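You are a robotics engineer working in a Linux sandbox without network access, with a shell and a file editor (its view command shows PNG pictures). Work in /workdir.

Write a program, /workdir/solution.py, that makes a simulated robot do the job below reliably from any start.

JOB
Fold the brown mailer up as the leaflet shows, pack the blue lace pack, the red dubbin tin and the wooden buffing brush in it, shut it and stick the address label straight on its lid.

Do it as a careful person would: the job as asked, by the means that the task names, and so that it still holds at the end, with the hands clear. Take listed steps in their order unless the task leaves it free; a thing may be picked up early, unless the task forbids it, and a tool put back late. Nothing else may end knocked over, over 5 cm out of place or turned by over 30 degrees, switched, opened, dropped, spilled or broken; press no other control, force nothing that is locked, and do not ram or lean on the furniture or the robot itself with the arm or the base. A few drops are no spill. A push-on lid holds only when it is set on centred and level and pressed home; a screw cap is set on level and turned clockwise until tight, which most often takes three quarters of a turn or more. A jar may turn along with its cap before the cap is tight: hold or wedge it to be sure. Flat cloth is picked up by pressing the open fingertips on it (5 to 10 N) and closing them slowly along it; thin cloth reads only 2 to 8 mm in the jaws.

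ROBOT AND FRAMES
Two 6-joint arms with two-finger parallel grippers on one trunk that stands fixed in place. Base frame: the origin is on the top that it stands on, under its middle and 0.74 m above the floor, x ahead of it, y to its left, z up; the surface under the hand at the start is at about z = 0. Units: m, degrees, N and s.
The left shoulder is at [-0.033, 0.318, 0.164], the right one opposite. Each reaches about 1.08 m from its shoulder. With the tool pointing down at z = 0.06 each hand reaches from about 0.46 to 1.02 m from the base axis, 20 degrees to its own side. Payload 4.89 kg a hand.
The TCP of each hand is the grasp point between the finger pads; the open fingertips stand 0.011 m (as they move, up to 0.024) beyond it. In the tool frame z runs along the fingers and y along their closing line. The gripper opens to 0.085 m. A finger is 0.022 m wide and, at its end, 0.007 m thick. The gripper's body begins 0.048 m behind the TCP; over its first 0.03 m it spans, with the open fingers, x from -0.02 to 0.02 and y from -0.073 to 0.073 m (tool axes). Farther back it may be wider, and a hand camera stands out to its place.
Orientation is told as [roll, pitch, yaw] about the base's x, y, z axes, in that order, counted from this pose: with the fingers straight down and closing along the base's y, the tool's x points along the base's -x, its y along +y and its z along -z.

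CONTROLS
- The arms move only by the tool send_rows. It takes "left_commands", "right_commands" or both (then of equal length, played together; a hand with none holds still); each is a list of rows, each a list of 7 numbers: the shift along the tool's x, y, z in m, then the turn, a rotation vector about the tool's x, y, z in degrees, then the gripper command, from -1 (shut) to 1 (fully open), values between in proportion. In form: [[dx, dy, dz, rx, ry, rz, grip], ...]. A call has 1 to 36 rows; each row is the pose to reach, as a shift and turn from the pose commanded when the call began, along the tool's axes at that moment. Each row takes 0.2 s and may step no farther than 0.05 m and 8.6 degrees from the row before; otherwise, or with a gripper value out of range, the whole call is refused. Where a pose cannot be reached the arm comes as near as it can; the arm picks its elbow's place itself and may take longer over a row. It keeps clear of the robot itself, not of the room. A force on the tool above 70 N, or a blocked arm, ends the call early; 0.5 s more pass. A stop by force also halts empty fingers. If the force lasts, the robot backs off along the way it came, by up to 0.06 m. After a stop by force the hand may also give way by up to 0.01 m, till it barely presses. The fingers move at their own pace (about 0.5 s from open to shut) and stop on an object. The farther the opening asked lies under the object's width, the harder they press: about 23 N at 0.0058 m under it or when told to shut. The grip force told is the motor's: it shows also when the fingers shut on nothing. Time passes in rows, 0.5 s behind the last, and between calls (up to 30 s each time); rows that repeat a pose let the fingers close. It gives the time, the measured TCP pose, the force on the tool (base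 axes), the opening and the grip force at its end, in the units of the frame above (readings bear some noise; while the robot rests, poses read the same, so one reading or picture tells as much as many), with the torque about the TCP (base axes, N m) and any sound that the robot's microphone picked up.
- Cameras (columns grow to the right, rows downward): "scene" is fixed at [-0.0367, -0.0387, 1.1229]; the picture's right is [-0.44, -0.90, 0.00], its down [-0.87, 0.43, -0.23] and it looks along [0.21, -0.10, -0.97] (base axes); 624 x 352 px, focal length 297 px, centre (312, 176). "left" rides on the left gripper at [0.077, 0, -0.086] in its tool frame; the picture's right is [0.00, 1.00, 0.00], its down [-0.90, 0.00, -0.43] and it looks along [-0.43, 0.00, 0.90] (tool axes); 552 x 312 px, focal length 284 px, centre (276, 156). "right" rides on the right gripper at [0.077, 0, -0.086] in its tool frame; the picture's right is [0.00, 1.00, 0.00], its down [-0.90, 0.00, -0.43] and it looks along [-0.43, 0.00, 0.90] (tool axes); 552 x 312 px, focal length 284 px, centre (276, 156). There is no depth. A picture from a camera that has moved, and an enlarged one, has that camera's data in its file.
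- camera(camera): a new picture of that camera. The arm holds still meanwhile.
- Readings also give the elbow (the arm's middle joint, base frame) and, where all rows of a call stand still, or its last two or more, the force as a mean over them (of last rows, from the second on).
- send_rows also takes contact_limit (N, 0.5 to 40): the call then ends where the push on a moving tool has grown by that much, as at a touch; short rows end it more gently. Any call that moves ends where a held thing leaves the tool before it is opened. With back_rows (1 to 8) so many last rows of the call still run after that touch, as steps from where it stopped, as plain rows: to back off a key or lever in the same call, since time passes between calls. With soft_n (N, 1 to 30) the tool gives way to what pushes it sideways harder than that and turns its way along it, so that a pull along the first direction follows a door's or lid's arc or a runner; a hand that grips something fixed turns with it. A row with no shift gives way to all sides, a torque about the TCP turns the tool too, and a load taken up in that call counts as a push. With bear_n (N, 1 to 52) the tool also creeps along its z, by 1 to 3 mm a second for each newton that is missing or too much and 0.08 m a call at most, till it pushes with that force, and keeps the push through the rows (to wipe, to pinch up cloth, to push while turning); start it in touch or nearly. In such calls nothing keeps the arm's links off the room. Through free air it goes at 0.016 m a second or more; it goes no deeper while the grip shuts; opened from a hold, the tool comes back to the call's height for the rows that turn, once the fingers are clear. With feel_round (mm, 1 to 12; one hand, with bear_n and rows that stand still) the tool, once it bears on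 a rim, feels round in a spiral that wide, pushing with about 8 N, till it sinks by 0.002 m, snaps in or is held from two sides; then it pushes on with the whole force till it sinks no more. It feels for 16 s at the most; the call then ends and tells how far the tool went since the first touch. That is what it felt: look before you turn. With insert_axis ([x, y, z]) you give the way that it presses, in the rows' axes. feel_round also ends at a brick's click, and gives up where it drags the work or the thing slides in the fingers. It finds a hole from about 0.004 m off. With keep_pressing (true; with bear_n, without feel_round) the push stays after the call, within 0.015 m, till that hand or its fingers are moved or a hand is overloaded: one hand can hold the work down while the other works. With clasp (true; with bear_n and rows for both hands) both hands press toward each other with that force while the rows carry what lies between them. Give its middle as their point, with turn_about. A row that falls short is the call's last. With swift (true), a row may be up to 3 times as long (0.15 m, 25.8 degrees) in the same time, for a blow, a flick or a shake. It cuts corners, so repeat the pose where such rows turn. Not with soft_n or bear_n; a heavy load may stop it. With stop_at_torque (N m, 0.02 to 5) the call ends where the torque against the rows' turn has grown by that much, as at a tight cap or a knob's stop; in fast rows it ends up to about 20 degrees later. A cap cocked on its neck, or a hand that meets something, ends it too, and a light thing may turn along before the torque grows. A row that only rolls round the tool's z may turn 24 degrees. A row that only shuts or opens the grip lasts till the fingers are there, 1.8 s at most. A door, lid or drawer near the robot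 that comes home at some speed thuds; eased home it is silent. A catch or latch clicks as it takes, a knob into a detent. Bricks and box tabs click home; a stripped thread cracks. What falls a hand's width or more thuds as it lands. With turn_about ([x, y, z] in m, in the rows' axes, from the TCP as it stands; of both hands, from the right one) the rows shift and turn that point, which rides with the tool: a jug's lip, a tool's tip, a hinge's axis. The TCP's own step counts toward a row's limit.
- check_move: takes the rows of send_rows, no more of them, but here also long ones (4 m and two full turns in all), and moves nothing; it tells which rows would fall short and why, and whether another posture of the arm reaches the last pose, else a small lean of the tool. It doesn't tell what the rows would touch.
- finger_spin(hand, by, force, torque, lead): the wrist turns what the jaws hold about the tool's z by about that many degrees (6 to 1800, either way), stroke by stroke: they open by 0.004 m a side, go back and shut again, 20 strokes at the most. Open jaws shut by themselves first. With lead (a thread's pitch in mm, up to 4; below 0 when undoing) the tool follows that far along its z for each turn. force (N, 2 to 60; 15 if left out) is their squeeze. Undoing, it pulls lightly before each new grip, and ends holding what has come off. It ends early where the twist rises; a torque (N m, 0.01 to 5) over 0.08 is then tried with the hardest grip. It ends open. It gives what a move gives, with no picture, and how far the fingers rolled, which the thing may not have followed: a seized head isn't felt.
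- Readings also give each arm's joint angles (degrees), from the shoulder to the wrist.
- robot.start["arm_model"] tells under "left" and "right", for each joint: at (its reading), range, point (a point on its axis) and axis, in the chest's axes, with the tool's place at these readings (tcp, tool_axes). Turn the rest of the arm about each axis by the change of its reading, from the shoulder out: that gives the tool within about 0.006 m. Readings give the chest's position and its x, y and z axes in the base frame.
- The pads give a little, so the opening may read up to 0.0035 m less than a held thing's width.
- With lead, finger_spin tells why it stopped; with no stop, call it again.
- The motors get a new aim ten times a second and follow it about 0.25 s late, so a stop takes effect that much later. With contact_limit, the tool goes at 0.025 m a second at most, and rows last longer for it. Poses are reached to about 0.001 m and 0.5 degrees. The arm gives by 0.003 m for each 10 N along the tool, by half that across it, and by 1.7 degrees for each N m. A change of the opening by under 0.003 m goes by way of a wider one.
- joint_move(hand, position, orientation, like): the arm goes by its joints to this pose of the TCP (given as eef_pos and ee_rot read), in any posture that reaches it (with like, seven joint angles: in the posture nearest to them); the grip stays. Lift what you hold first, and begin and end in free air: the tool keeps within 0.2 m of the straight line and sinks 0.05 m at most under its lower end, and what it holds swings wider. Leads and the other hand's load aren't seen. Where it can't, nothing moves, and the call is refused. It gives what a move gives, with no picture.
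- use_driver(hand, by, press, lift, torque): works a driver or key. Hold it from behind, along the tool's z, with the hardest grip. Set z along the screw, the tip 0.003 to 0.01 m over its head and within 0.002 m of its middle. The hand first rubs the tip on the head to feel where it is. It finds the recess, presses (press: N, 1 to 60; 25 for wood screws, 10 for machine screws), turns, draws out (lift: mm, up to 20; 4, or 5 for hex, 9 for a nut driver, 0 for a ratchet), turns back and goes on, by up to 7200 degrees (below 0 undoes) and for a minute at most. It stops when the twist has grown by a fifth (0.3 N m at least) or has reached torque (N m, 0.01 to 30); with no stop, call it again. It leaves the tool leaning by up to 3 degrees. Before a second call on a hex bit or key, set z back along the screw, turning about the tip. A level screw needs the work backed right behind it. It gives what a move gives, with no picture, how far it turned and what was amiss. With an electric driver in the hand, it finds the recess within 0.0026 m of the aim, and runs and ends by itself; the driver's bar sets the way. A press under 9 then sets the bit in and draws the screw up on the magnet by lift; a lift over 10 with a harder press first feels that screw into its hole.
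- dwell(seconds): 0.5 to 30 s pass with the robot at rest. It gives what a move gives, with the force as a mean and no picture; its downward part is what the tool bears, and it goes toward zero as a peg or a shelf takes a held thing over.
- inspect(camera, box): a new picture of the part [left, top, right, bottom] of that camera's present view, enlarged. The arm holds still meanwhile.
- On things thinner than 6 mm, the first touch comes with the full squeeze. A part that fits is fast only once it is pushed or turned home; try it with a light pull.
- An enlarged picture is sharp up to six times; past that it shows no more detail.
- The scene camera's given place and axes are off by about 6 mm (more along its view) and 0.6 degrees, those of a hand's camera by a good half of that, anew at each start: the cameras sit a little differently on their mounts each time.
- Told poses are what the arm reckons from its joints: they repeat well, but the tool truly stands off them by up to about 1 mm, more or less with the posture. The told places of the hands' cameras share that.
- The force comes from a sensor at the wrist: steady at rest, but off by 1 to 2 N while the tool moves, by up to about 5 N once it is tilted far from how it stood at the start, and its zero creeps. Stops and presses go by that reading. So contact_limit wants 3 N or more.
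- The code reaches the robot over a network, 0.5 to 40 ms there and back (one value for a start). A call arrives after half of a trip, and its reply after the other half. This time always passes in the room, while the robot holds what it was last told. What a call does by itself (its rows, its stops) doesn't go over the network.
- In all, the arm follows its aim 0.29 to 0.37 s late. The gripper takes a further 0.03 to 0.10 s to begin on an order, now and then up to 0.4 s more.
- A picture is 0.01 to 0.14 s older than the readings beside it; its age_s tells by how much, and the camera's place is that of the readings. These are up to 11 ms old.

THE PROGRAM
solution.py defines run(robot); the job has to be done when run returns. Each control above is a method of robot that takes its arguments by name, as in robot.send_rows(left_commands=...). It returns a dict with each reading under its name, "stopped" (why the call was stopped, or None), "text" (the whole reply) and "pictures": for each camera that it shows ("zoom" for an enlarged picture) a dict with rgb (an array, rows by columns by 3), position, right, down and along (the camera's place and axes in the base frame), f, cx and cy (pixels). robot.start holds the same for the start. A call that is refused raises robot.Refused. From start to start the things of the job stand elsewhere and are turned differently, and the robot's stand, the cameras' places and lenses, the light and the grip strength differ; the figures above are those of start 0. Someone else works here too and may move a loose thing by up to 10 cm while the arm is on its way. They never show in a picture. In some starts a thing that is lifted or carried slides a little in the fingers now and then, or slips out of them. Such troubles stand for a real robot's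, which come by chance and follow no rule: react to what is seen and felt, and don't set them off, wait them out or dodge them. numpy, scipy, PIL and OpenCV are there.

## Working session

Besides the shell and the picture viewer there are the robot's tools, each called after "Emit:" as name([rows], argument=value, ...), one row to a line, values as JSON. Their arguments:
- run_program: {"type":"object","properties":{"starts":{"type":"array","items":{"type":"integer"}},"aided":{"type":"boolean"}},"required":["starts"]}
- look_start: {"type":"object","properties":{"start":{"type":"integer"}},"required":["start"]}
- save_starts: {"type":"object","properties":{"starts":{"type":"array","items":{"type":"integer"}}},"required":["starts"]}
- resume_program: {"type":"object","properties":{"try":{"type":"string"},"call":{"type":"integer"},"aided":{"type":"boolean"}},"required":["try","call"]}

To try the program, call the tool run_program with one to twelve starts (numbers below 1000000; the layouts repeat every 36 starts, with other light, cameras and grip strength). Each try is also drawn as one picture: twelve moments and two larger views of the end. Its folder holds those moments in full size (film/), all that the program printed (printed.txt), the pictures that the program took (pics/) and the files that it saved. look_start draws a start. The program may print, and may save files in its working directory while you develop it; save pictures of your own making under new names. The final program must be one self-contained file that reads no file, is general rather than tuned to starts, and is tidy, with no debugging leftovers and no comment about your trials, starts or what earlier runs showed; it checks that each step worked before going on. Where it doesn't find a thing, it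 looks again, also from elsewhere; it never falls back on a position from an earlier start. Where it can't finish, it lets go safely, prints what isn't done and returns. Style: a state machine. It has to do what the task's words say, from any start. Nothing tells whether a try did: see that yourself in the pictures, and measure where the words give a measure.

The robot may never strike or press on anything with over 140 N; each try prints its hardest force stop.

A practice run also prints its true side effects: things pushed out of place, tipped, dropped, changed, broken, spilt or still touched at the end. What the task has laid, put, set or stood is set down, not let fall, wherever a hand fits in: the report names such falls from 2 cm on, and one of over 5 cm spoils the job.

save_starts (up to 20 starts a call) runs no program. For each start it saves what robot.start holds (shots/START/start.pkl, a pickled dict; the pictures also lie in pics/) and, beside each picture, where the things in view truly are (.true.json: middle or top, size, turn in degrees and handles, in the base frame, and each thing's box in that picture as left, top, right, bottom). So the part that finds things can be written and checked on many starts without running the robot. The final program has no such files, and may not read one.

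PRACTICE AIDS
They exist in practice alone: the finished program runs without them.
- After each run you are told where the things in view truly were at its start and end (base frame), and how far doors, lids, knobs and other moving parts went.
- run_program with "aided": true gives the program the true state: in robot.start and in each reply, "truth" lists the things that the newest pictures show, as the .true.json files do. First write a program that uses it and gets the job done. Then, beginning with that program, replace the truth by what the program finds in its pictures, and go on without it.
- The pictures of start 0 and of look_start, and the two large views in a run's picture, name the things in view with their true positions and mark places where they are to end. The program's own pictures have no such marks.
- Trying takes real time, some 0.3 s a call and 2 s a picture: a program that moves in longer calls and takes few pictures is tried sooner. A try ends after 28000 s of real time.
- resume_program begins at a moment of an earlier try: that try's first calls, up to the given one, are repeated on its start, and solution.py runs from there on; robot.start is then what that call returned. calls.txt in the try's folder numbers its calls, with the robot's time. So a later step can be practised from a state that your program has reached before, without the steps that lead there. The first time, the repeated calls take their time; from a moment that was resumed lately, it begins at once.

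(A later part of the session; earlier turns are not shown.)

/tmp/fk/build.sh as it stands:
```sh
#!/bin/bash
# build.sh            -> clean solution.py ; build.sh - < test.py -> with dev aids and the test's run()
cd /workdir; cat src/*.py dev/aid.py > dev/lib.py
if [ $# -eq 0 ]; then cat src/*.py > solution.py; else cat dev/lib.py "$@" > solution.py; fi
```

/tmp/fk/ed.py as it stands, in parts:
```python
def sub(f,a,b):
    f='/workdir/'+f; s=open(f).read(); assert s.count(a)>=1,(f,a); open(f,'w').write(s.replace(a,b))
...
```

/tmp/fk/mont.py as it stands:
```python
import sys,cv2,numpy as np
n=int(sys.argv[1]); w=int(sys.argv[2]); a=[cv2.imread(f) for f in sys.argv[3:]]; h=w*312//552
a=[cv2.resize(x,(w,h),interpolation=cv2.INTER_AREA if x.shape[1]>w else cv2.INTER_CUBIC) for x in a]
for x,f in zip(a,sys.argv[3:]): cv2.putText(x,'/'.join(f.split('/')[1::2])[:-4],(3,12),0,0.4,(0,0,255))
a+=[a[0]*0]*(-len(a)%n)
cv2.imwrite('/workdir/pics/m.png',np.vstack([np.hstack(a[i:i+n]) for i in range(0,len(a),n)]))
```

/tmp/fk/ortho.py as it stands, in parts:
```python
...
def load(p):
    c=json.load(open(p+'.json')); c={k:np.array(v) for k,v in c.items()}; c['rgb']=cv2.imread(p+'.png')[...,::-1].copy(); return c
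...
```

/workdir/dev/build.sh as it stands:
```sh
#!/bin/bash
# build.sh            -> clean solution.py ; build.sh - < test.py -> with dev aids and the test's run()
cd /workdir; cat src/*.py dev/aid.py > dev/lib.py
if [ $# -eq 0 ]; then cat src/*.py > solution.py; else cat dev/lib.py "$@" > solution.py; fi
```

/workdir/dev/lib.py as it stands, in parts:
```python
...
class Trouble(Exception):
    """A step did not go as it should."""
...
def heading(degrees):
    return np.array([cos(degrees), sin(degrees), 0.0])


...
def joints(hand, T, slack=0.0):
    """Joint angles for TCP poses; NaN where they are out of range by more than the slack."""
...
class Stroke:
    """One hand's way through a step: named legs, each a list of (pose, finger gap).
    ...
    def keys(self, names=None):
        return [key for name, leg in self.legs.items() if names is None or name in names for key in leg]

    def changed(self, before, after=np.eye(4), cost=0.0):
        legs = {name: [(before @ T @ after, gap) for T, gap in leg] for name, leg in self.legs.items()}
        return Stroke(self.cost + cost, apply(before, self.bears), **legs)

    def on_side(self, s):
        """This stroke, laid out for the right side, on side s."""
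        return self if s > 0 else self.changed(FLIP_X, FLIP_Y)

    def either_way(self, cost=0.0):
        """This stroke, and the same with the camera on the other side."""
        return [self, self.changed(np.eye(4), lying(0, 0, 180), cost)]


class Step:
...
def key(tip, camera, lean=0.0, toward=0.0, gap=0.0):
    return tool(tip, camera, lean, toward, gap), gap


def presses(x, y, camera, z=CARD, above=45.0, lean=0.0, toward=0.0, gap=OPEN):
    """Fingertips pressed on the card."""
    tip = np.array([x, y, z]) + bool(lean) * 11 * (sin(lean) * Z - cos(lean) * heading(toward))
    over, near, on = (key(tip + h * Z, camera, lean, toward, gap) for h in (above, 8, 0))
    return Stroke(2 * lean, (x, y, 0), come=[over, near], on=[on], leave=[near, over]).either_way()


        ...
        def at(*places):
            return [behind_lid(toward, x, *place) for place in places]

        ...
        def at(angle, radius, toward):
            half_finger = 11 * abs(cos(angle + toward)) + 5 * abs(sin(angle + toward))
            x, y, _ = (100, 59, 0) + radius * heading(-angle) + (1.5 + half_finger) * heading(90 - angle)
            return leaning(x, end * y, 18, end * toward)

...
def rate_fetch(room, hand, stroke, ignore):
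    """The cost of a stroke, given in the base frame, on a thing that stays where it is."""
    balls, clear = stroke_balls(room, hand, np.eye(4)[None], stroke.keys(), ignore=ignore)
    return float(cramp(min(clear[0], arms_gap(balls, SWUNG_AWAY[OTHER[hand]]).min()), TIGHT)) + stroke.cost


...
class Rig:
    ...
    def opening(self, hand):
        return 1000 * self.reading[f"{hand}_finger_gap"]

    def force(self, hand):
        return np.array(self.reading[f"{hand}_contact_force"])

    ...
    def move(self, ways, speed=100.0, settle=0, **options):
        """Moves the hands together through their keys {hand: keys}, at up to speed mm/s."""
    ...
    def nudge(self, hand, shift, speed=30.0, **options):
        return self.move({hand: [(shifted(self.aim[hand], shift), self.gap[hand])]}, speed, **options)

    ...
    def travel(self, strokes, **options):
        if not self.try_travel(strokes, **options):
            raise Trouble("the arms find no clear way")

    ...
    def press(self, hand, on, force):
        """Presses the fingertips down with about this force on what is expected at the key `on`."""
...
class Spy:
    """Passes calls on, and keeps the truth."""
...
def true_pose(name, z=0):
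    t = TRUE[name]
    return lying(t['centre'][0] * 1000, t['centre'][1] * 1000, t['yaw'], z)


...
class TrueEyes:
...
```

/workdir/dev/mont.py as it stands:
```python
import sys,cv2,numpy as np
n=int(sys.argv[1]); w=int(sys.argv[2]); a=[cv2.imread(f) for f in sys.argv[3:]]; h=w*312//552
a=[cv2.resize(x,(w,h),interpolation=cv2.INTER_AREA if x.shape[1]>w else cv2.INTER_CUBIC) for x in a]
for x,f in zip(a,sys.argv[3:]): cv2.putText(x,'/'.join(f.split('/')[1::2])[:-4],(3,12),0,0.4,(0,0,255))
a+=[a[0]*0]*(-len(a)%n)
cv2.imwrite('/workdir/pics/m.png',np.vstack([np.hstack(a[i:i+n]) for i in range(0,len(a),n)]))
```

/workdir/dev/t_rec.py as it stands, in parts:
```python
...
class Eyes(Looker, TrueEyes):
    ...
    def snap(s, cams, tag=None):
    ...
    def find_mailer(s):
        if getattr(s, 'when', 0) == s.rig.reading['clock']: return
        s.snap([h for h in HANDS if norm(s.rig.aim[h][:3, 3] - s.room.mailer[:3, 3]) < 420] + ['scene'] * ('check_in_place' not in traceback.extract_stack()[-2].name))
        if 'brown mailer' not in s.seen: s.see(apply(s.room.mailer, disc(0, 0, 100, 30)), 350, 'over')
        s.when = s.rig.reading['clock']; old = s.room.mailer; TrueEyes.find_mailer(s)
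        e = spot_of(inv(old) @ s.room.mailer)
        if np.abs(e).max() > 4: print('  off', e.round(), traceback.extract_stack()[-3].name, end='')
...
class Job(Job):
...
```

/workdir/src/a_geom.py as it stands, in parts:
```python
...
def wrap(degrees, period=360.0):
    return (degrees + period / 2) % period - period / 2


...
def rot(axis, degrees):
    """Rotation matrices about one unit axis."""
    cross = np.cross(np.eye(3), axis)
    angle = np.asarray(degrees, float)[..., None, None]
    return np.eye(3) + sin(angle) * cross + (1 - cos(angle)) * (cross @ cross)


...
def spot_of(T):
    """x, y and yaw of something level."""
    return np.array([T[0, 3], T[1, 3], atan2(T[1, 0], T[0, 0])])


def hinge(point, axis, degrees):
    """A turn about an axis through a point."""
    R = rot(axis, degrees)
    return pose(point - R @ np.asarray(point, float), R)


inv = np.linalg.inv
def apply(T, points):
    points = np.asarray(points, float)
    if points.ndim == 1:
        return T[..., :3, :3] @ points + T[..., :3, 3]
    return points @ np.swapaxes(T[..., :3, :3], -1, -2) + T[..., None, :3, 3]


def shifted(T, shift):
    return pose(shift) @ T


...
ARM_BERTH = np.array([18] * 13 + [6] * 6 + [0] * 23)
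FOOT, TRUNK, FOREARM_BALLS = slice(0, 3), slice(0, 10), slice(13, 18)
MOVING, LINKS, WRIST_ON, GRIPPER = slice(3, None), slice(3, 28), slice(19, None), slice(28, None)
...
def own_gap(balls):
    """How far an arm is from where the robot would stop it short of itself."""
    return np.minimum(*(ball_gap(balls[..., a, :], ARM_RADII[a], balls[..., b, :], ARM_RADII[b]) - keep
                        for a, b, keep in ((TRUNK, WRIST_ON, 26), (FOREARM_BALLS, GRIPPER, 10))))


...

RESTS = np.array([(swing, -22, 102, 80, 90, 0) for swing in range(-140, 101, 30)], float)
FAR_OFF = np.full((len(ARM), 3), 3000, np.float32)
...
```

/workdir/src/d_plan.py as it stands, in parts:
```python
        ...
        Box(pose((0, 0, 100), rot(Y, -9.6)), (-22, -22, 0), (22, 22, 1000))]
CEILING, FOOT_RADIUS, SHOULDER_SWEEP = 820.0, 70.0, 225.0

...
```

```bash
cd /workdir && python - <<'E'
import sys; sys.path.insert(0,'dev')
from ed import *
sub('src/d_plan.py','CEILING, FOOT_RADIUS, SHOULDER_SWEEP = 820.0, 70.0, 225.0','CEILING = 690.0  # the arms stay under any shelf over the table\nFOOT_RADIUS, SHOULDER_SWEEP = 70.0, 225.0')
sub('src/a_geom.py','(swing, -22, 102, 80, 90, 0)','(swing, -21, 106, 85, 90, 0)')
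sub('src/a_geom.py','FOOT, TRUNK, FOREARM_BALLS = slice(0, 3), slice(0, 10), slice(13, 18)','TRUNK, FOREARM_BALLS, FINGERS = slice(0, 10), slice(13, 20), slice(34, None)')
sub('src/a_geom.py','(FOREARM_BALLS, GRIPPER, 10))))','(FOREARM_BALLS, GRIPPER, 10),\n                                           (FOREARM_BALLS, FINGERS, 30))))')
E
dev/build.sh dev/t_layouts.py dev/t_rec.py - <<'E'
def run(robot):
    spy = Spy(robot); j = Job(spy); rig=j.rig; room=j.room; h='right'; TrueEyes.find_mailer(j.eyes)
    def rel():
        T=inv(true_pose('brown mailer'))@rig.at(h); return np.append(apply(T,(0,0,20))[:2],spot_of(T)[2])
    def down(x,y,cam,gap,f,lean):
        s=presses(x,y,cam,gap=gap,lean=abs(lean),toward=cam+180*(lean>0))[0].changed(room.mailer)
        rig.travel({h:s.keys()}); rig.move({h:s.legs['come']},80); rig.press(h,s.legs['on'][0],f); print('down',x,y,cam,gap,f,lean,'z%.1f'%(rig.at(h)[2,3]-s.legs['on'][0][0][2,3]),'g%.1f'%rig.opening(h),np.array(rig.reading[h+'_wrist_torque'])@rig.at(h)[:3,:3]*100)
    def up():
        rig.nudge(h,40*Z,150); TrueEyes.find_mailer(j.eyes); print()
    def go(deg,a,b,n):
        T=rig.aim[h]; r=rel(); p=apply(T,(0,0,20)); d=rot(Z,spot_of(T)[2])@(a,b,0); c=spy.calls
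        rig.move({h:[(shifted(hinge(p,Z,deg*k/n)@T,d*k/n),rig.gap[h]) for k in range(1,n+1)]},200); print(' %s N%.0f g%.0f%s'%(wrap(rel()-r).round().astype(int),rig.force(h)[2],rig.opening(h),'!'*(spy.calls-c-1)),end='')
    for g in ((-222,-43,90,58,18,26),(-222,-43,90,58,8,26),(-222,-43,90,58,18,40),(-222,-50,90,62,18,26),(-222,-43,90,30,18,26),(-98,-95,0,62,18,26),(-98,-95,0,62,18,-26),(-98,-95,0,62,8,40),(-145,-90,0,45,18,26)):
        try:
            down(*g)
            for m in ((-16,0,0,2),(16,0,0,10),(0,20,0,1),(0,-20,0,5),(0,0,-20,1),(0,0,20,5)): go(*m)
            up()
        except Trouble as e: print(e)
E
```

```text
(no output)
```

Emit:
run_program(starts=[27], aided=true)

```text
start 27: the program ran to its end; ended at 146 s after 99 calls; force stops 0; side effects: none; picture: runs/075_start27/film.png
truly, at the start (base frame, m): brown mailer middle [0.266, -0.34, 0.002], turned 131.0 degrees; blue lace pack middle [0.336, -0.682, 0.018], turned 90.0 degrees; brown mailer inside top [0.263, -0.342, 0.003], turned 131.0 degrees; red dubbin tin middle [0.246, -0.683, 0.018], turned 86.0 degrees; wooden buffing brush middle [0.156, -0.695, 0.019], turned 97.0 degrees; address label middle [0.074, 0.103, 0.075], turned -86.0 degrees; goods board middle [0.246, -0.688, 0.005], turned 94.0 degrees; brown mailer right front ear middle [0.256, -0.181, 0.002], turned to -0.0 degrees (shut 90.0, open 0.0); mailer leaflet middle [0.593, -0.295, 0.133], turned -95.0 degrees; brown mailer front wall middle [0.339, -0.276, 0.002], turned to 0.0 degrees (shut 90.0, open 0.0); brown mailer right outer wall middle [0.173, -0.233, 0.002], turned to -0.0 degrees (shut 90.0, open 0.0); label feeder middle [0.111, 0.106, 0.038], turned -86.0 degrees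; brown mailer right wall top middle [0.145, -0.201, 0.002], turned to 0.0 degrees (shut 90.0, open 0.0); brown mailer right inner wall middle [0.118, -0.17, 0.002], turned to 0.0 degrees (shut 90.0, open 0.0); brown mailer left lid wing middle [0.2, -0.558, 0.002], turned to 0.0 degrees (shut 90.0, open 0.0)
truly, at the end (base frame, m): brown mailer middle [0.283, -0.323, 0.002], turned 126.0 degrees; brown mailer inside top [0.28, -0.326, 0.003], turned 126.0 degrees; wooden buffing brush middle [0.156, -0.695, 0.019], turned 97.0 degrees; address label middle [0.074, 0.103, 0.075], turned -86.0 degrees; brown mailer left front ear middle [0.435, -0.37, 0.002], turned to -0.0 degrees (shut 90.0, open 0.0); brown mailer left outer wall middle [0.366, -0.439, 0.002], turned to 0.0 degrees (shut 90.0, open 0.0); brown mailer left wall top middle [0.391, -0.473, 0.002], turned to -0.3 degrees (shut 90.0, open 0.0); brown mailer left inner wall middle [0.415, -0.506, 0.002], turned to 0.3 degrees (shut 90.0, open 0.0); brown mailer front wall middle [0.362, -0.266, 0.002], turned to 0.0 degrees (shut 90.0, open 0.0); mailer leaflet middle [0.624, -0.305, 0.133], turned -88.0 degrees; brown mailer left back ear middle [0.279, -0.482, 0.002], turned to 0.0 degrees (shut 90.0, open 0.0); brown mailer back wall middle [0.204, -0.38, 0.002], turned to -0.0 degrees (shut 90.0, open 0.0); brown mailer right front ear middle [0.287, -0.164, 0.002], turned to 0.0 degrees (shut 90.0, open 0.0); brown mailer left lid wing middle [0.197, -0.534, 0.002], turned to 0.0 degrees (shut 90.0, open 0.0); brown mailer right outer wall middle [0.2, -0.208, 0.002], turned to 0.0 degrees (shut 90.0, open 0.0); brown mailer lid middle [0.126, -0.436, 0.002], turned to -0.0 degrees (shut 90.0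, open 0.0)
truly, parts that move: brown mailer right front ear turns from 90 (shut) to 0 (open) degrees: -0 at the start, -0 to -0 on the way, 0 at the end; brown mailer front wall turns from 90 (shut) to 0 (open) degrees: 0 at the start, 0 to 0.1 on the way, 0 at the end; brown mailer right outer wall turns from 90 (shut) to 0 (open) degrees: -0 at the start, -0 to -0 on the way, 0 at the end; brown mailer right wall top turns from 90 (shut) to 0 (open) degrees: 0 at the start, 0 to 0 on the way, -0 at the end; brown mailer right inner wall turns from 90 (shut) to 0 (open) degrees: 0 at the start, 0 to 0 on the way, 0 at the end; brown mailer left lid wing turns from 90 (shut) to 0 (open) degrees: 0 at the start, 0 to 0.1 on the way, 0 at the end; brown mailer left inner wall turns from 90 (shut) to 0 (open) degrees: 0 at the start, 0 to 0.9 on the way, 0.3 at the end; brown mailer left wall top turns from 90 (shut) to 0 (open) degrees: 0 at the start, -0.8 to 0 on the way, -0.3 at the end
down -222 -43 90 58 18 26 z-1.0 g59.0 [-13.6 -13.2  -3.4]
 [  1   0 -13] N15 g60 [-2  2 14] N10 g60 [0 2 2] N9 g60 [ 1 -1 -1] N12 g59 [ 9  1 -1] N9 g60 [-6 -4  2] N12 g60
down -222 -43 90 58 8 26 z-0.5 g57.6 [ -8.2 -19.1  -0.7]
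 [  0   2 -16] N5 g58 [-1 -2 15] N6 g58 [0 8 1] N5 g58 [ 1 -5 -1] N6 g58 [ 9  0 -1] N4 g58 [-8  2  0] N6 g59
down -222 -43 90 58 18 40 z-0.7 g58.0 [  4.5 -51.7  -6.6]
 [  1  -2 -12] N12 g60 [-2  3 14] N12 g59 [1 1 2] N10 g60 [ 0  0 -1] N13 g59 [ 8  1 -2] N10 g60 [-6 -4  2] N12 g60
down -222 -50 90 62 18 26 z-1.3 g64.1 [ -8.1 -17.3  -5. ]
 [  1   4 -12] N17 g64 [-1 -1 14] N13 g64 [0 3 3] N10 g65 [ 1 -1 -1] N12 g64 [10  1 -2] N12 g64 [-9  1  1] N17 g64
down -222 -43 90 30 18 26 z-0.9 g30.2 [-11.1 -14.3  -2.2]
 [  0  -1 -16] N14 g31 [-1 -1 15] N11 g30 [0 5 1] N12 g30 [ 0 -1 -1] N15 g30 [ 6  1 -1] N11 g31 [-6  1  0] N12 g31
down -98 -95 0 62 18 26 z1.1 g57.2 [-3.7 -3.9  2.6]
 [ 2  2 -8] N12 g64 [-2 -2  8] N13 g64 [ 3  1 -2] N10 g64 [-1 -1  1] N11 g64 [  1 -10   0] N13 g65! [0 2 0] N10 g64
down -98 -95 0 62 18 -26 z-0.8 g63.4 [ 22.4  -8.5 -11. ]
 [ -2   1 -10] N10 g64 [-2  0  9] N10 g63 [ 2  1 -2] N12 g63 [ 0 -1  1] N11 g64 [-1 -5 -2] N12 g64 [1 0 1] N10 g64
down -98 -95 0 62 8 40 z-0.1 g61.6 [ 4.5 13.9 -1.4]
 [  2   0 -10] N8 g62 [-3  2 10] N8 g62 [ 4 -1 -1] N7 g62 [-6  0  1] N7 g62 [ 1 -9  0] N8 g63 [ 0 10  0] N8 g62
down -145 -90 0 45 18 26 z-0.8 g46.1 [ 4.3 14.8 -4.6]
 [  0  -2 -15] N14 g46 [ 0  1 15] N16 g46 [ 2  1 -2] N12 g46 [-2  0  1] N15 g46 [ -1 -11  -1] N15 g46 [-1  4  0] N12 g46
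```

```bash
cd /workdir && python - <<'E'
import json
d=json.load(open('shots/1/pics/000_scene.true.json'))
for v in d.values():
    if isinstance(v,list):
        for t in v: print(t['name'],t.get('size'),end='; ')
E
cat > /tmp/t.py <<'E'
def run(robot):
    spy = Spy(robot); j = Job(spy); rig=j.rig; room=j.room; h='right'; TrueEyes.find_mailer(j.eyes)
    def rel():
        T=inv(true_pose('brown mailer'))@rig.at(h); return np.append(apply(T,(0,0,20))[:2],spot_of(T)[2])
    def down(x,y,out,gap,f,lean):
        c=np.array([x,y,1.5])+(14-gap/2)*heading(out)
        ks=[key(c+z*Z,out+90,lean,out,gap) for z in (45,8,0)]
        s=min((s.on_side(k).changed(room.mailer) for k in (1,-1) for s in Stroke(come=ks[:2],on=ks[2:]).either_way()),key=lambda s:rate_fetch(room,h,s,())+np.nan_to_num(abs(joints(h,s.keys()[0][0])[5]),nan=999))
        if not np.isfinite(rate_fetch(room,h,s,())): raise Trouble('no')
        rig.travel({h:s.keys()}); rig.move({h:s.legs['come']},80); rig.press(h,s.legs['on'][0],f); print('down',x,y,out,gap,f,lean,'z%.1f'%(rig.at(h)[2,3]-s.legs['on'][0][0][2,3]),'g%.1f'%rig.opening(h),np.array(rig.reading[h+'_wrist_torque'])@rig.at(h)[:3,:3]*100)
    def up():
        j.eyes.snap([h],'x'); rig.nudge(h,40*Z,150); TrueEyes.find_mailer(j.eyes); print()
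    def go(deg,a,b,n,far=0):
        T=rig.aim[h]; r=rel(); p=apply(true_pose('brown mailer'),(0,60,0)) if far else apply(T,(0,0,20)); d=rot(Z,spot_of(T)[2])@(a,b,0); c=spy.calls
        rig.move({h:[(shifted(hinge(p,Z,deg*k/n)@T,d*k/n),rig.gap[h]) for k in range(1,n+1)]},200); print(' %s N%.0f g%.0f%s'%(wrap(rel()-r).round().astype(int),rig.force(h)[2],rig.opening(h),'!'*(spy.calls-c-1)),end='')
    for g in ((154,-60,-45,85,18,1.7),(154,-60,-45,85,10,1.7),(154,-60,-45,68,18,2),(154,60,45,78,18,1.8),(118,138,12,70,18,2),(118,138,12,45,18,3)):
        try:
            down(*g)
            for m in ((-16,0,0,2),(16,0,0,4),(-20,0,0,4,1),(20,0,0,4,1),(0,25,0,2),(0,-25,0,2),(0,0,-25,2),(0,0,25,2)): go(*m)
            up()
        except Trouble as e: print(e); rig.nudge(h,40*Z,150); TrueEyes.find_mailer(j.eyes)
E
dev/build.sh dev/t_layouts.py dev/t_rec.py /tmp/t.py
```

```text
brown mailer [0.206, 0.118, 0.003]; blue lace pack [0.09, 0.042, 0.017]; brown mailer inside [0.162, 0.091]; red dubbin tin [0.053, 0.053, 0.018]; wooden buffing brush [0.1, 0.034, 0.019]; address label [0.1, 0.092, 0.0]; brown mailer left front ear None; brown mailer left inner wall None; goods board [0.14, 0.27, 0.009]; brown mailer left wall top None; brown mailer left outer wall None; brown mailer front wall None; label feeder [0.12, 0.118, 0.075]; brown mailer left back ear None; brown mailer right front ear None; brown mailer right inner wall None; 
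```

Emit:
run_program(starts=[27], aided=true)

```text
start 27: the program ran to its end; ended at 62 s after 49 calls; force stops 0; side effects: none; picture: runs/076_start27/film.png
truly, at the start (base frame, m): brown mailer middle [0.266, -0.34, 0.002], turned 131.0 degrees; blue lace pack middle [0.336, -0.682, 0.018], turned 90.0 degrees; brown mailer inside top [0.263, -0.342, 0.003], turned 131.0 degrees; red dubbin tin middle [0.246, -0.683, 0.018], turned 86.0 degrees; wooden buffing brush middle [0.156, -0.695, 0.019], turned 97.0 degrees; address label middle [0.074, 0.103, 0.075], turned -86.0 degrees; goods board middle [0.246, -0.688, 0.005], turned 94.0 degrees; brown mailer right front ear middle [0.256, -0.181, 0.002], turned to -0.0 degrees (shut 90.0, open 0.0); mailer leaflet middle [0.593, -0.295, 0.133], turned -95.0 degrees; brown mailer front wall middle [0.339, -0.276, 0.002], turned to 0.0 degrees (shut 90.0, open 0.0); brown mailer right outer wall middle [0.173, -0.233, 0.002], turned to -0.0 degrees (shut 90.0, open 0.0); label feeder middle [0.111, 0.106, 0.038], turned -86.0 degrees; brown mailer right wall top middle [0.145, -0.201, 0.002], turned to 0.0 degrees (shut 90.0, open 0.0); brown mailer right inner wall middle [0.118, -0.17, 0.002], turned to 0.0 degrees (shut 90.0, open 0.0); brown mailer left lid wing middle [0.2, -0.558, 0.002], turned to 0.0 degrees (shut 90.0, open 0.0)
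truly, at the end (base frame, m): brown mailer middle [0.246, -0.344, 0.002], turned 119.0 degrees; blue lace pack middle [0.335, -0.691, 0.018], turned 88.0 degrees; brown mailer inside top [0.243, -0.346, 0.003], turned 119.0 degrees; red dubbin tin middle [0.245, -0.69, 0.018], turned 84.0 degrees; wooden buffing brush middle [0.155, -0.699, 0.019], turned 95.0 degrees; address label middle [0.074, 0.103, 0.075], turned -86.0 degrees; brown mailer right outer wall middle [0.177, -0.221, 0.002], turned to 0.1 degrees (shut 90.0, open 0.0); brown mailer right front ear middle [0.268, -0.187, 0.002], turned to 0.2 degrees (shut 90.0, open 0.0); brown mailer right wall top middle [0.156, -0.184, 0.002], turned to 0.0 degrees (shut 90.0, open 0.0); brown mailer right inner wall middle [0.136, -0.148, 0.002], turned to 0.1 degrees (shut 90.0, open 0.0); brown mailer right back ear middle [0.101, -0.281, 0.002], turned to 0.1 degrees (shut 90.0, open 0.0); brown mailer front wall middle [0.331, -0.297, 0.002], turned to 0.1 degrees (shut 90.0, open 0.0); brown mailer back wall middle [0.161, -0.392, 0.002], turned to -0.0 degrees (shut 90.0, open 0.0); brown mailer left front ear middle [0.392, -0.408, 0.002], turned to 0.3 degrees (shut 90.0, open 0.0); brown mailer lid middle [0.078, -0.439, 0.002], turned to -0.0 degrees (shut 90.0, open 0.0); label feeder middle [0.111, 0.106, 0.038], turned -86.0 degrees
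truly, parts that move: brown mailer right front ear turns from 90 (shut) to 0 (open) degrees: -0 at the start, -0 to 0.2 on the way, 0.2 at the end; brown mailer front wall turns from 90 (shut) to 0 (open) degrees: 0 at the start, 0 to 0.1 on the way, 0.1 at the end; brown mailer right outer wall turns from 90 (shut) to 0 (open) degrees: -0 at the start, -0 to 0.1 on the way, 0.1 at the end; brown mailer right wall top turns from 90 (shut) to 0 (open) degrees: 0 at the start, 0 to 0.3 on the way, 0 at the end; brown mailer right inner wall turns from 90 (shut) to 0 (open) degrees: 0 at the start, 0 to 0.1 on the way, 0.1 at the end; brown mailer left lid wing turns from 90 (shut) to 0 (open) degrees: 0 at the start, 0 to 0.4 on the way, 0.4 at the end; brown mailer left outer wall turns from 90 (shut) to 0 (open) degrees: -0 at the start, -0 to -0 on the way, 0 at the end; brown mailer left front ear turns from 90 (shut) to 0 (open) degrees: -0 at the start, -0 to 0.7 on the way, 0.3 at the end
down 154 -60 -45 85 18 1.7 z0.2 g85.7 [10.5  7.3 -1.2]
 [ 0 -2 -4] N16 g86 [-1  2  6] N12 g87 [-5 -2 -1] N14 g88 [ 1 -7  4] N15 g88! [ 1  1 -4] N16 g88 [0 2 1] N12 g88! [-1 -1  0] N25 g86! [ 6  9 -1] N18 g87
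down 154 -60 -45 85 10 1.7 z0.2 g86.0 [-0.4 -4.9  1.1]
 [ 1 -4 -4] N12 g86 [-2  1  6] N12 g87 [-5 -1 -3] N9 g88 [ 3 -9  5] N10 g86! [ 3 -3 -3] N10 g86 [-5  6  2] N6 g87 [-7 -8  0] N11 g86 [11 15 -1] N8 g86
down 154 -60 -45 68 18 2 z-1.5 g72.0 [-9.7 11.3 -1.4]
 [ 1  0 -3] N19 g71 [ 0 -2  8] N16 g71 [ 3 -4 -3] N9 g72 [8 8 8] N7 g73 [ 3  4 -2] N7 g73 [-3 -3  2] N10 g72 [ 9 -6  0] N9 g72! [-13   6  -1] N16 g71
no
no
no
```

```bash
cd /workdir/dev && python mont.py 2 700 $(ls ../runs/076_start27/pics/*right.png)
```

```text
(no output)
```

View /workdir/pics/m.png

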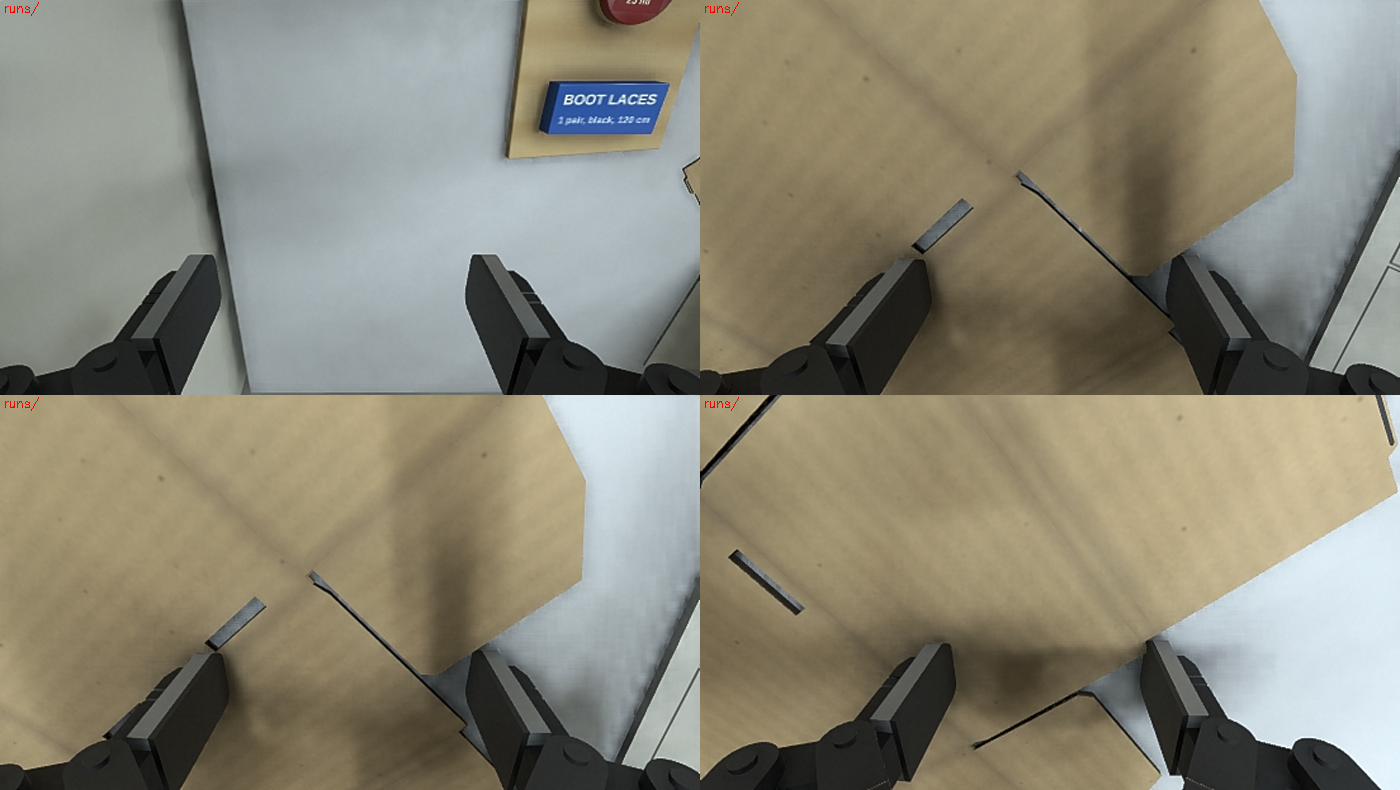

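```bash
cd /workdir && python - <<'E'
s=open('/tmp/t.py').read()
i=s.index('    for g in')
s=s[:i]+'''    for g in ((118,137,12,70,18,2),(118,137,12,45,25,3),(118,137,12,45,10,3)):
        try:
            down(*g)
            for m in ((16,0,0,2),(-16,0,0,4),(20,0,0,4,1),(-20,0,0,4,1),(0,25,0,2),(0,-25,0,2),(0,0,-25,2),(0,0,25,2)): go(*m)
            up()
        except Trouble as e: print(e); rig.nudge(h,40*Z,150); TrueEyes.find_mailer(j.eyes)
    for g in ((60,170,0,0,12,0),(60,170,0,0,25,0),(75,170,0,60,25,0)):
        try:
            down(*g)
            for m in ((0,25,0,2),(0,-25,0,2),(0,0,-20,2),(0,0,20,2),(0,0,20,2),(0,0,-20,2),(0,0,-20,2),(0,0,20,2)): go(*m)
            up()
        except Trouble as e: print(e); rig.nudge(h,40*Z,150); TrueEyes.find_mailer(j.eyes)
'''
open('/tmp/t.py','w').write(s)
E
dev/build.sh dev/t_layouts.py dev/t_rec.py /tmp/t.py
```

```text
(no output)
```

Emit:
run_program(starts=[10], aided=true)

```text
start 10: the program ran to its end; ended at 106 s after 89 calls; force stops 0; side effects: none; picture: runs/077_start10/film.png
truly, at the start (base frame, m): brown mailer middle [0.13, -0.205, 0.002], turned -122.0 degrees; blue lace pack middle [0.414, -0.576, 0.018], turned 102.0 degrees; brown mailer inside top [0.134, -0.208, 0.003], turned -122.0 degrees; red dubbin tin middle [0.326, -0.595, 0.018], turned 98.0 degrees; wooden buffing brush middle [0.24, -0.625, 0.019], turned 109.0 degrees; address label middle [0.097, 0.149, 0.075], turned -82.0 degrees; brown mailer tuck flap middle [0.373, -0.355, 0.002], turned to -0.0 degrees (shut 90.0, open 0.0); goods board middle [0.327, -0.6, 0.005], turned 106.0 degrees; brown mailer right lid wing middle [0.231, -0.41, 0.002], turned to 0.0 degrees (shut 90.0, open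 0.0); mailer leaflet middle [0.549, -0.173, 0.133], turned -96.0 degrees; brown mailer lid middle [0.295, -0.307, 0.002], turned to -0.0 degrees (shut 90.0, open 0.0); brown mailer left inner wall middle [0.248, -0.014, 0.002], turned to 0.0 degrees (shut 90.0, open 0.0); brown mailer left wall top middle [0.227, -0.049, 0.002], turned to 0.0 degrees (shut 90.0, open 0.0); brown mailer left back ear middle [0.278, -0.148, 0.002], turned to 0.0 degrees (shut 90.0, open 0.0); brown mailer left lid wing middle [0.358, -0.204, 0.002], turned to 0.0 degrees (shut 90.0, open 0.0); brown mailer left outer wall middle [0.205, -0.085, 0.002], turned to -0.0 degrees (shut 90.0, open 0.0)
truly, at the end (base frame, m): brown mailer middle [0.129, -0.237, 0.002], turned -113.0 degrees; blue lace pack middle [0.414, -0.576, 0.018], turned 102.0 degrees; brown mailer inside top [0.133, -0.238, 0.003], turned -113.0 degrees; address label middle [0.097, 0.149, 0.075], turned -82.0 degrees; brown mailer left lid wing middle [0.354, -0.201, 0.002], turned to 0.0 degrees (shut 90.0, open 0.0); brown mailer lid middle [0.307, -0.312, 0.002], turned to 0.0 degrees (shut 90.0, open 0.0); brown mailer left back ear middle [0.267, -0.158, 0.002], turned to 1.3 degrees (shut 90.0, open 0.0); brown mailer back wall middle [0.219, -0.275, 0.002], turned to -0.0 degrees (shut 90.0, open 0.0); brown mailer tuck flap middle [0.392, -0.348, 0.002], turned to 0.5 degrees (shut 90.0, open 0.0); brown mailer left outer wall middle [0.184, -0.106, 0.002], turned to 0.0 degrees (shut 90.0, open 0.0); brown mailer right lid wing middle [0.259, -0.423, 0.002], turned to 0.5 degrees (shut 90.0, open 0.0); brown mailer right back ear middle [0.168, -0.391, 0.002], turned to 0.5 degrees (shut 90.0, open 0.0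); brown mailer left wall top middle [0.201, -0.068, 0.002], turned to 0.0 degrees (shut 90.0, open 0.0); brown mailer left inner wall middle [0.217, -0.03, 0.002], turned to 0.0 degrees (shut 90.0, open 0.0); mailer leaflet middle [0.564, -0.169, 0.133], turned -93.0 degrees; brown mailer left front ear middle [0.09, -0.083, 0.002], turned to 0.0 degrees (shut 90.0, open 0.0)
truly, parts that move: brown mailer tuck flap turns from 90 (shut) to 0 (open) degrees: -0 at the start, -0 to 0.5 on the way, 0.5 at the end; brown mailer right lid wing turns from 90 (shut) to 0 (open) degrees: 0 at the start, 0 to 0.5 on the way, 0.5 at the end; brown mailer lid turns from 90 (shut) to 0 (open) degrees: -0 at the start, -0 to 0.1 on the way, 0 at the end; brown mailer left inner wall turns from 90 (shut) to 0 (open) degrees: 0 at the start, 0 to 0 on the way, 0 at the end; brown mailer left wall top turns from 90 (shut) to 0 (open) degrees: 0 at the start, 0 to 0 on the way, 0 at the end; brown mailer left back ear turns from 90 (shut) to 0 (open) degrees: 0 at the start, -0.1 to 1.3 on the way, 1.3 at the end; brown mailer left lid wing turns from 90 (shut) to 0 (open) degrees: 0 at the start, 0 to 0.8 on the way, 0 at the end; brown mailer left outer wall turns from 90 (shut) to 0 (open) degrees: -0 at the start, -0 to 0.1 on the way, 0 at the end
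down 118 137 12 70 18 2 z-0.9 g72.5 [13.2 12.3  0.6]
 [-1  3  5] N17 g72 [ 1  1 -6] N21 g73! [-6  2  6] N14 g73 [-2 -3 -6] N11 g73 [-2 -2 -3] N8 g73 [3 6 1] N10 g73 [-12   3   0] N9 g74! [14 -5  1] N18 g73
down 118 137 12 45 25 3 z-0.7 g47.6 [17.3 -4.4  1.3]
 [1 1 2] N24 g47 [ 0  1 -4] N23 g46! [-5 -2  6] N22 g46! [ 5  1 -7] N22 g47! [-3 -1 -3] N20 g47 [-1  2  1] N18 g48 [-9  2  0] N28 g49! [14 -3  0] N22 g49
down 118 137 12 45 10 3 z0.3 g47.2 [-28.3   7.   -0.5]
 [-2  5 14] N12 g46 [  1   1 -14] N11 g45 [-9 -7  9] N13 g45 [  8   7 -10] N13 g45 [-1 -4 -2] N12 g45 [2 2 2] N14 g45 [-4  2 -1] N11 g46 [11 -4  1] N11 g46
down 60 170 0 0 12 0 z0.9 g0.0 [17.7  9.   2. ]
 [-2 -3  0] N11 g0 [0 3 1] N14 g0 [ 0  0 -1] N13 g0 [2 0 1] N11 g0 [2 0 1] N12 g0 [-1 -1 -1] N13 g0 [-1 -1 -1] N13 g0 [1 0 1] N12 g0
down 60 170 0 0 25 0 z0.8 g0.0 [10.6  9.6 -0.1]
 [ 2 -1 -1] N22 g0 [1 1 0] N26 g0 [-1  0  0] N26 g0 [1 0 0] N21 g0 [-1 -1  1] N24 g0 [ 2  1 -1] N25 g0 [-2  0  0] N25 g0 [1 0 0] N22 g0
down 75 170 0 60 25 0 z0.4 g62.8 [17.7 19.8  1.9]
 [-3 -2  0] N26 g62 [0 1 0] N28 g64 [-6  1  0] N30 g63 [ 5 -1  1] N26 g63 [2 1 0] N26 g63 [-7 -1  0] N30 g63 [-6  0  0] N29 g64 [8 1 0] N26 g63
```

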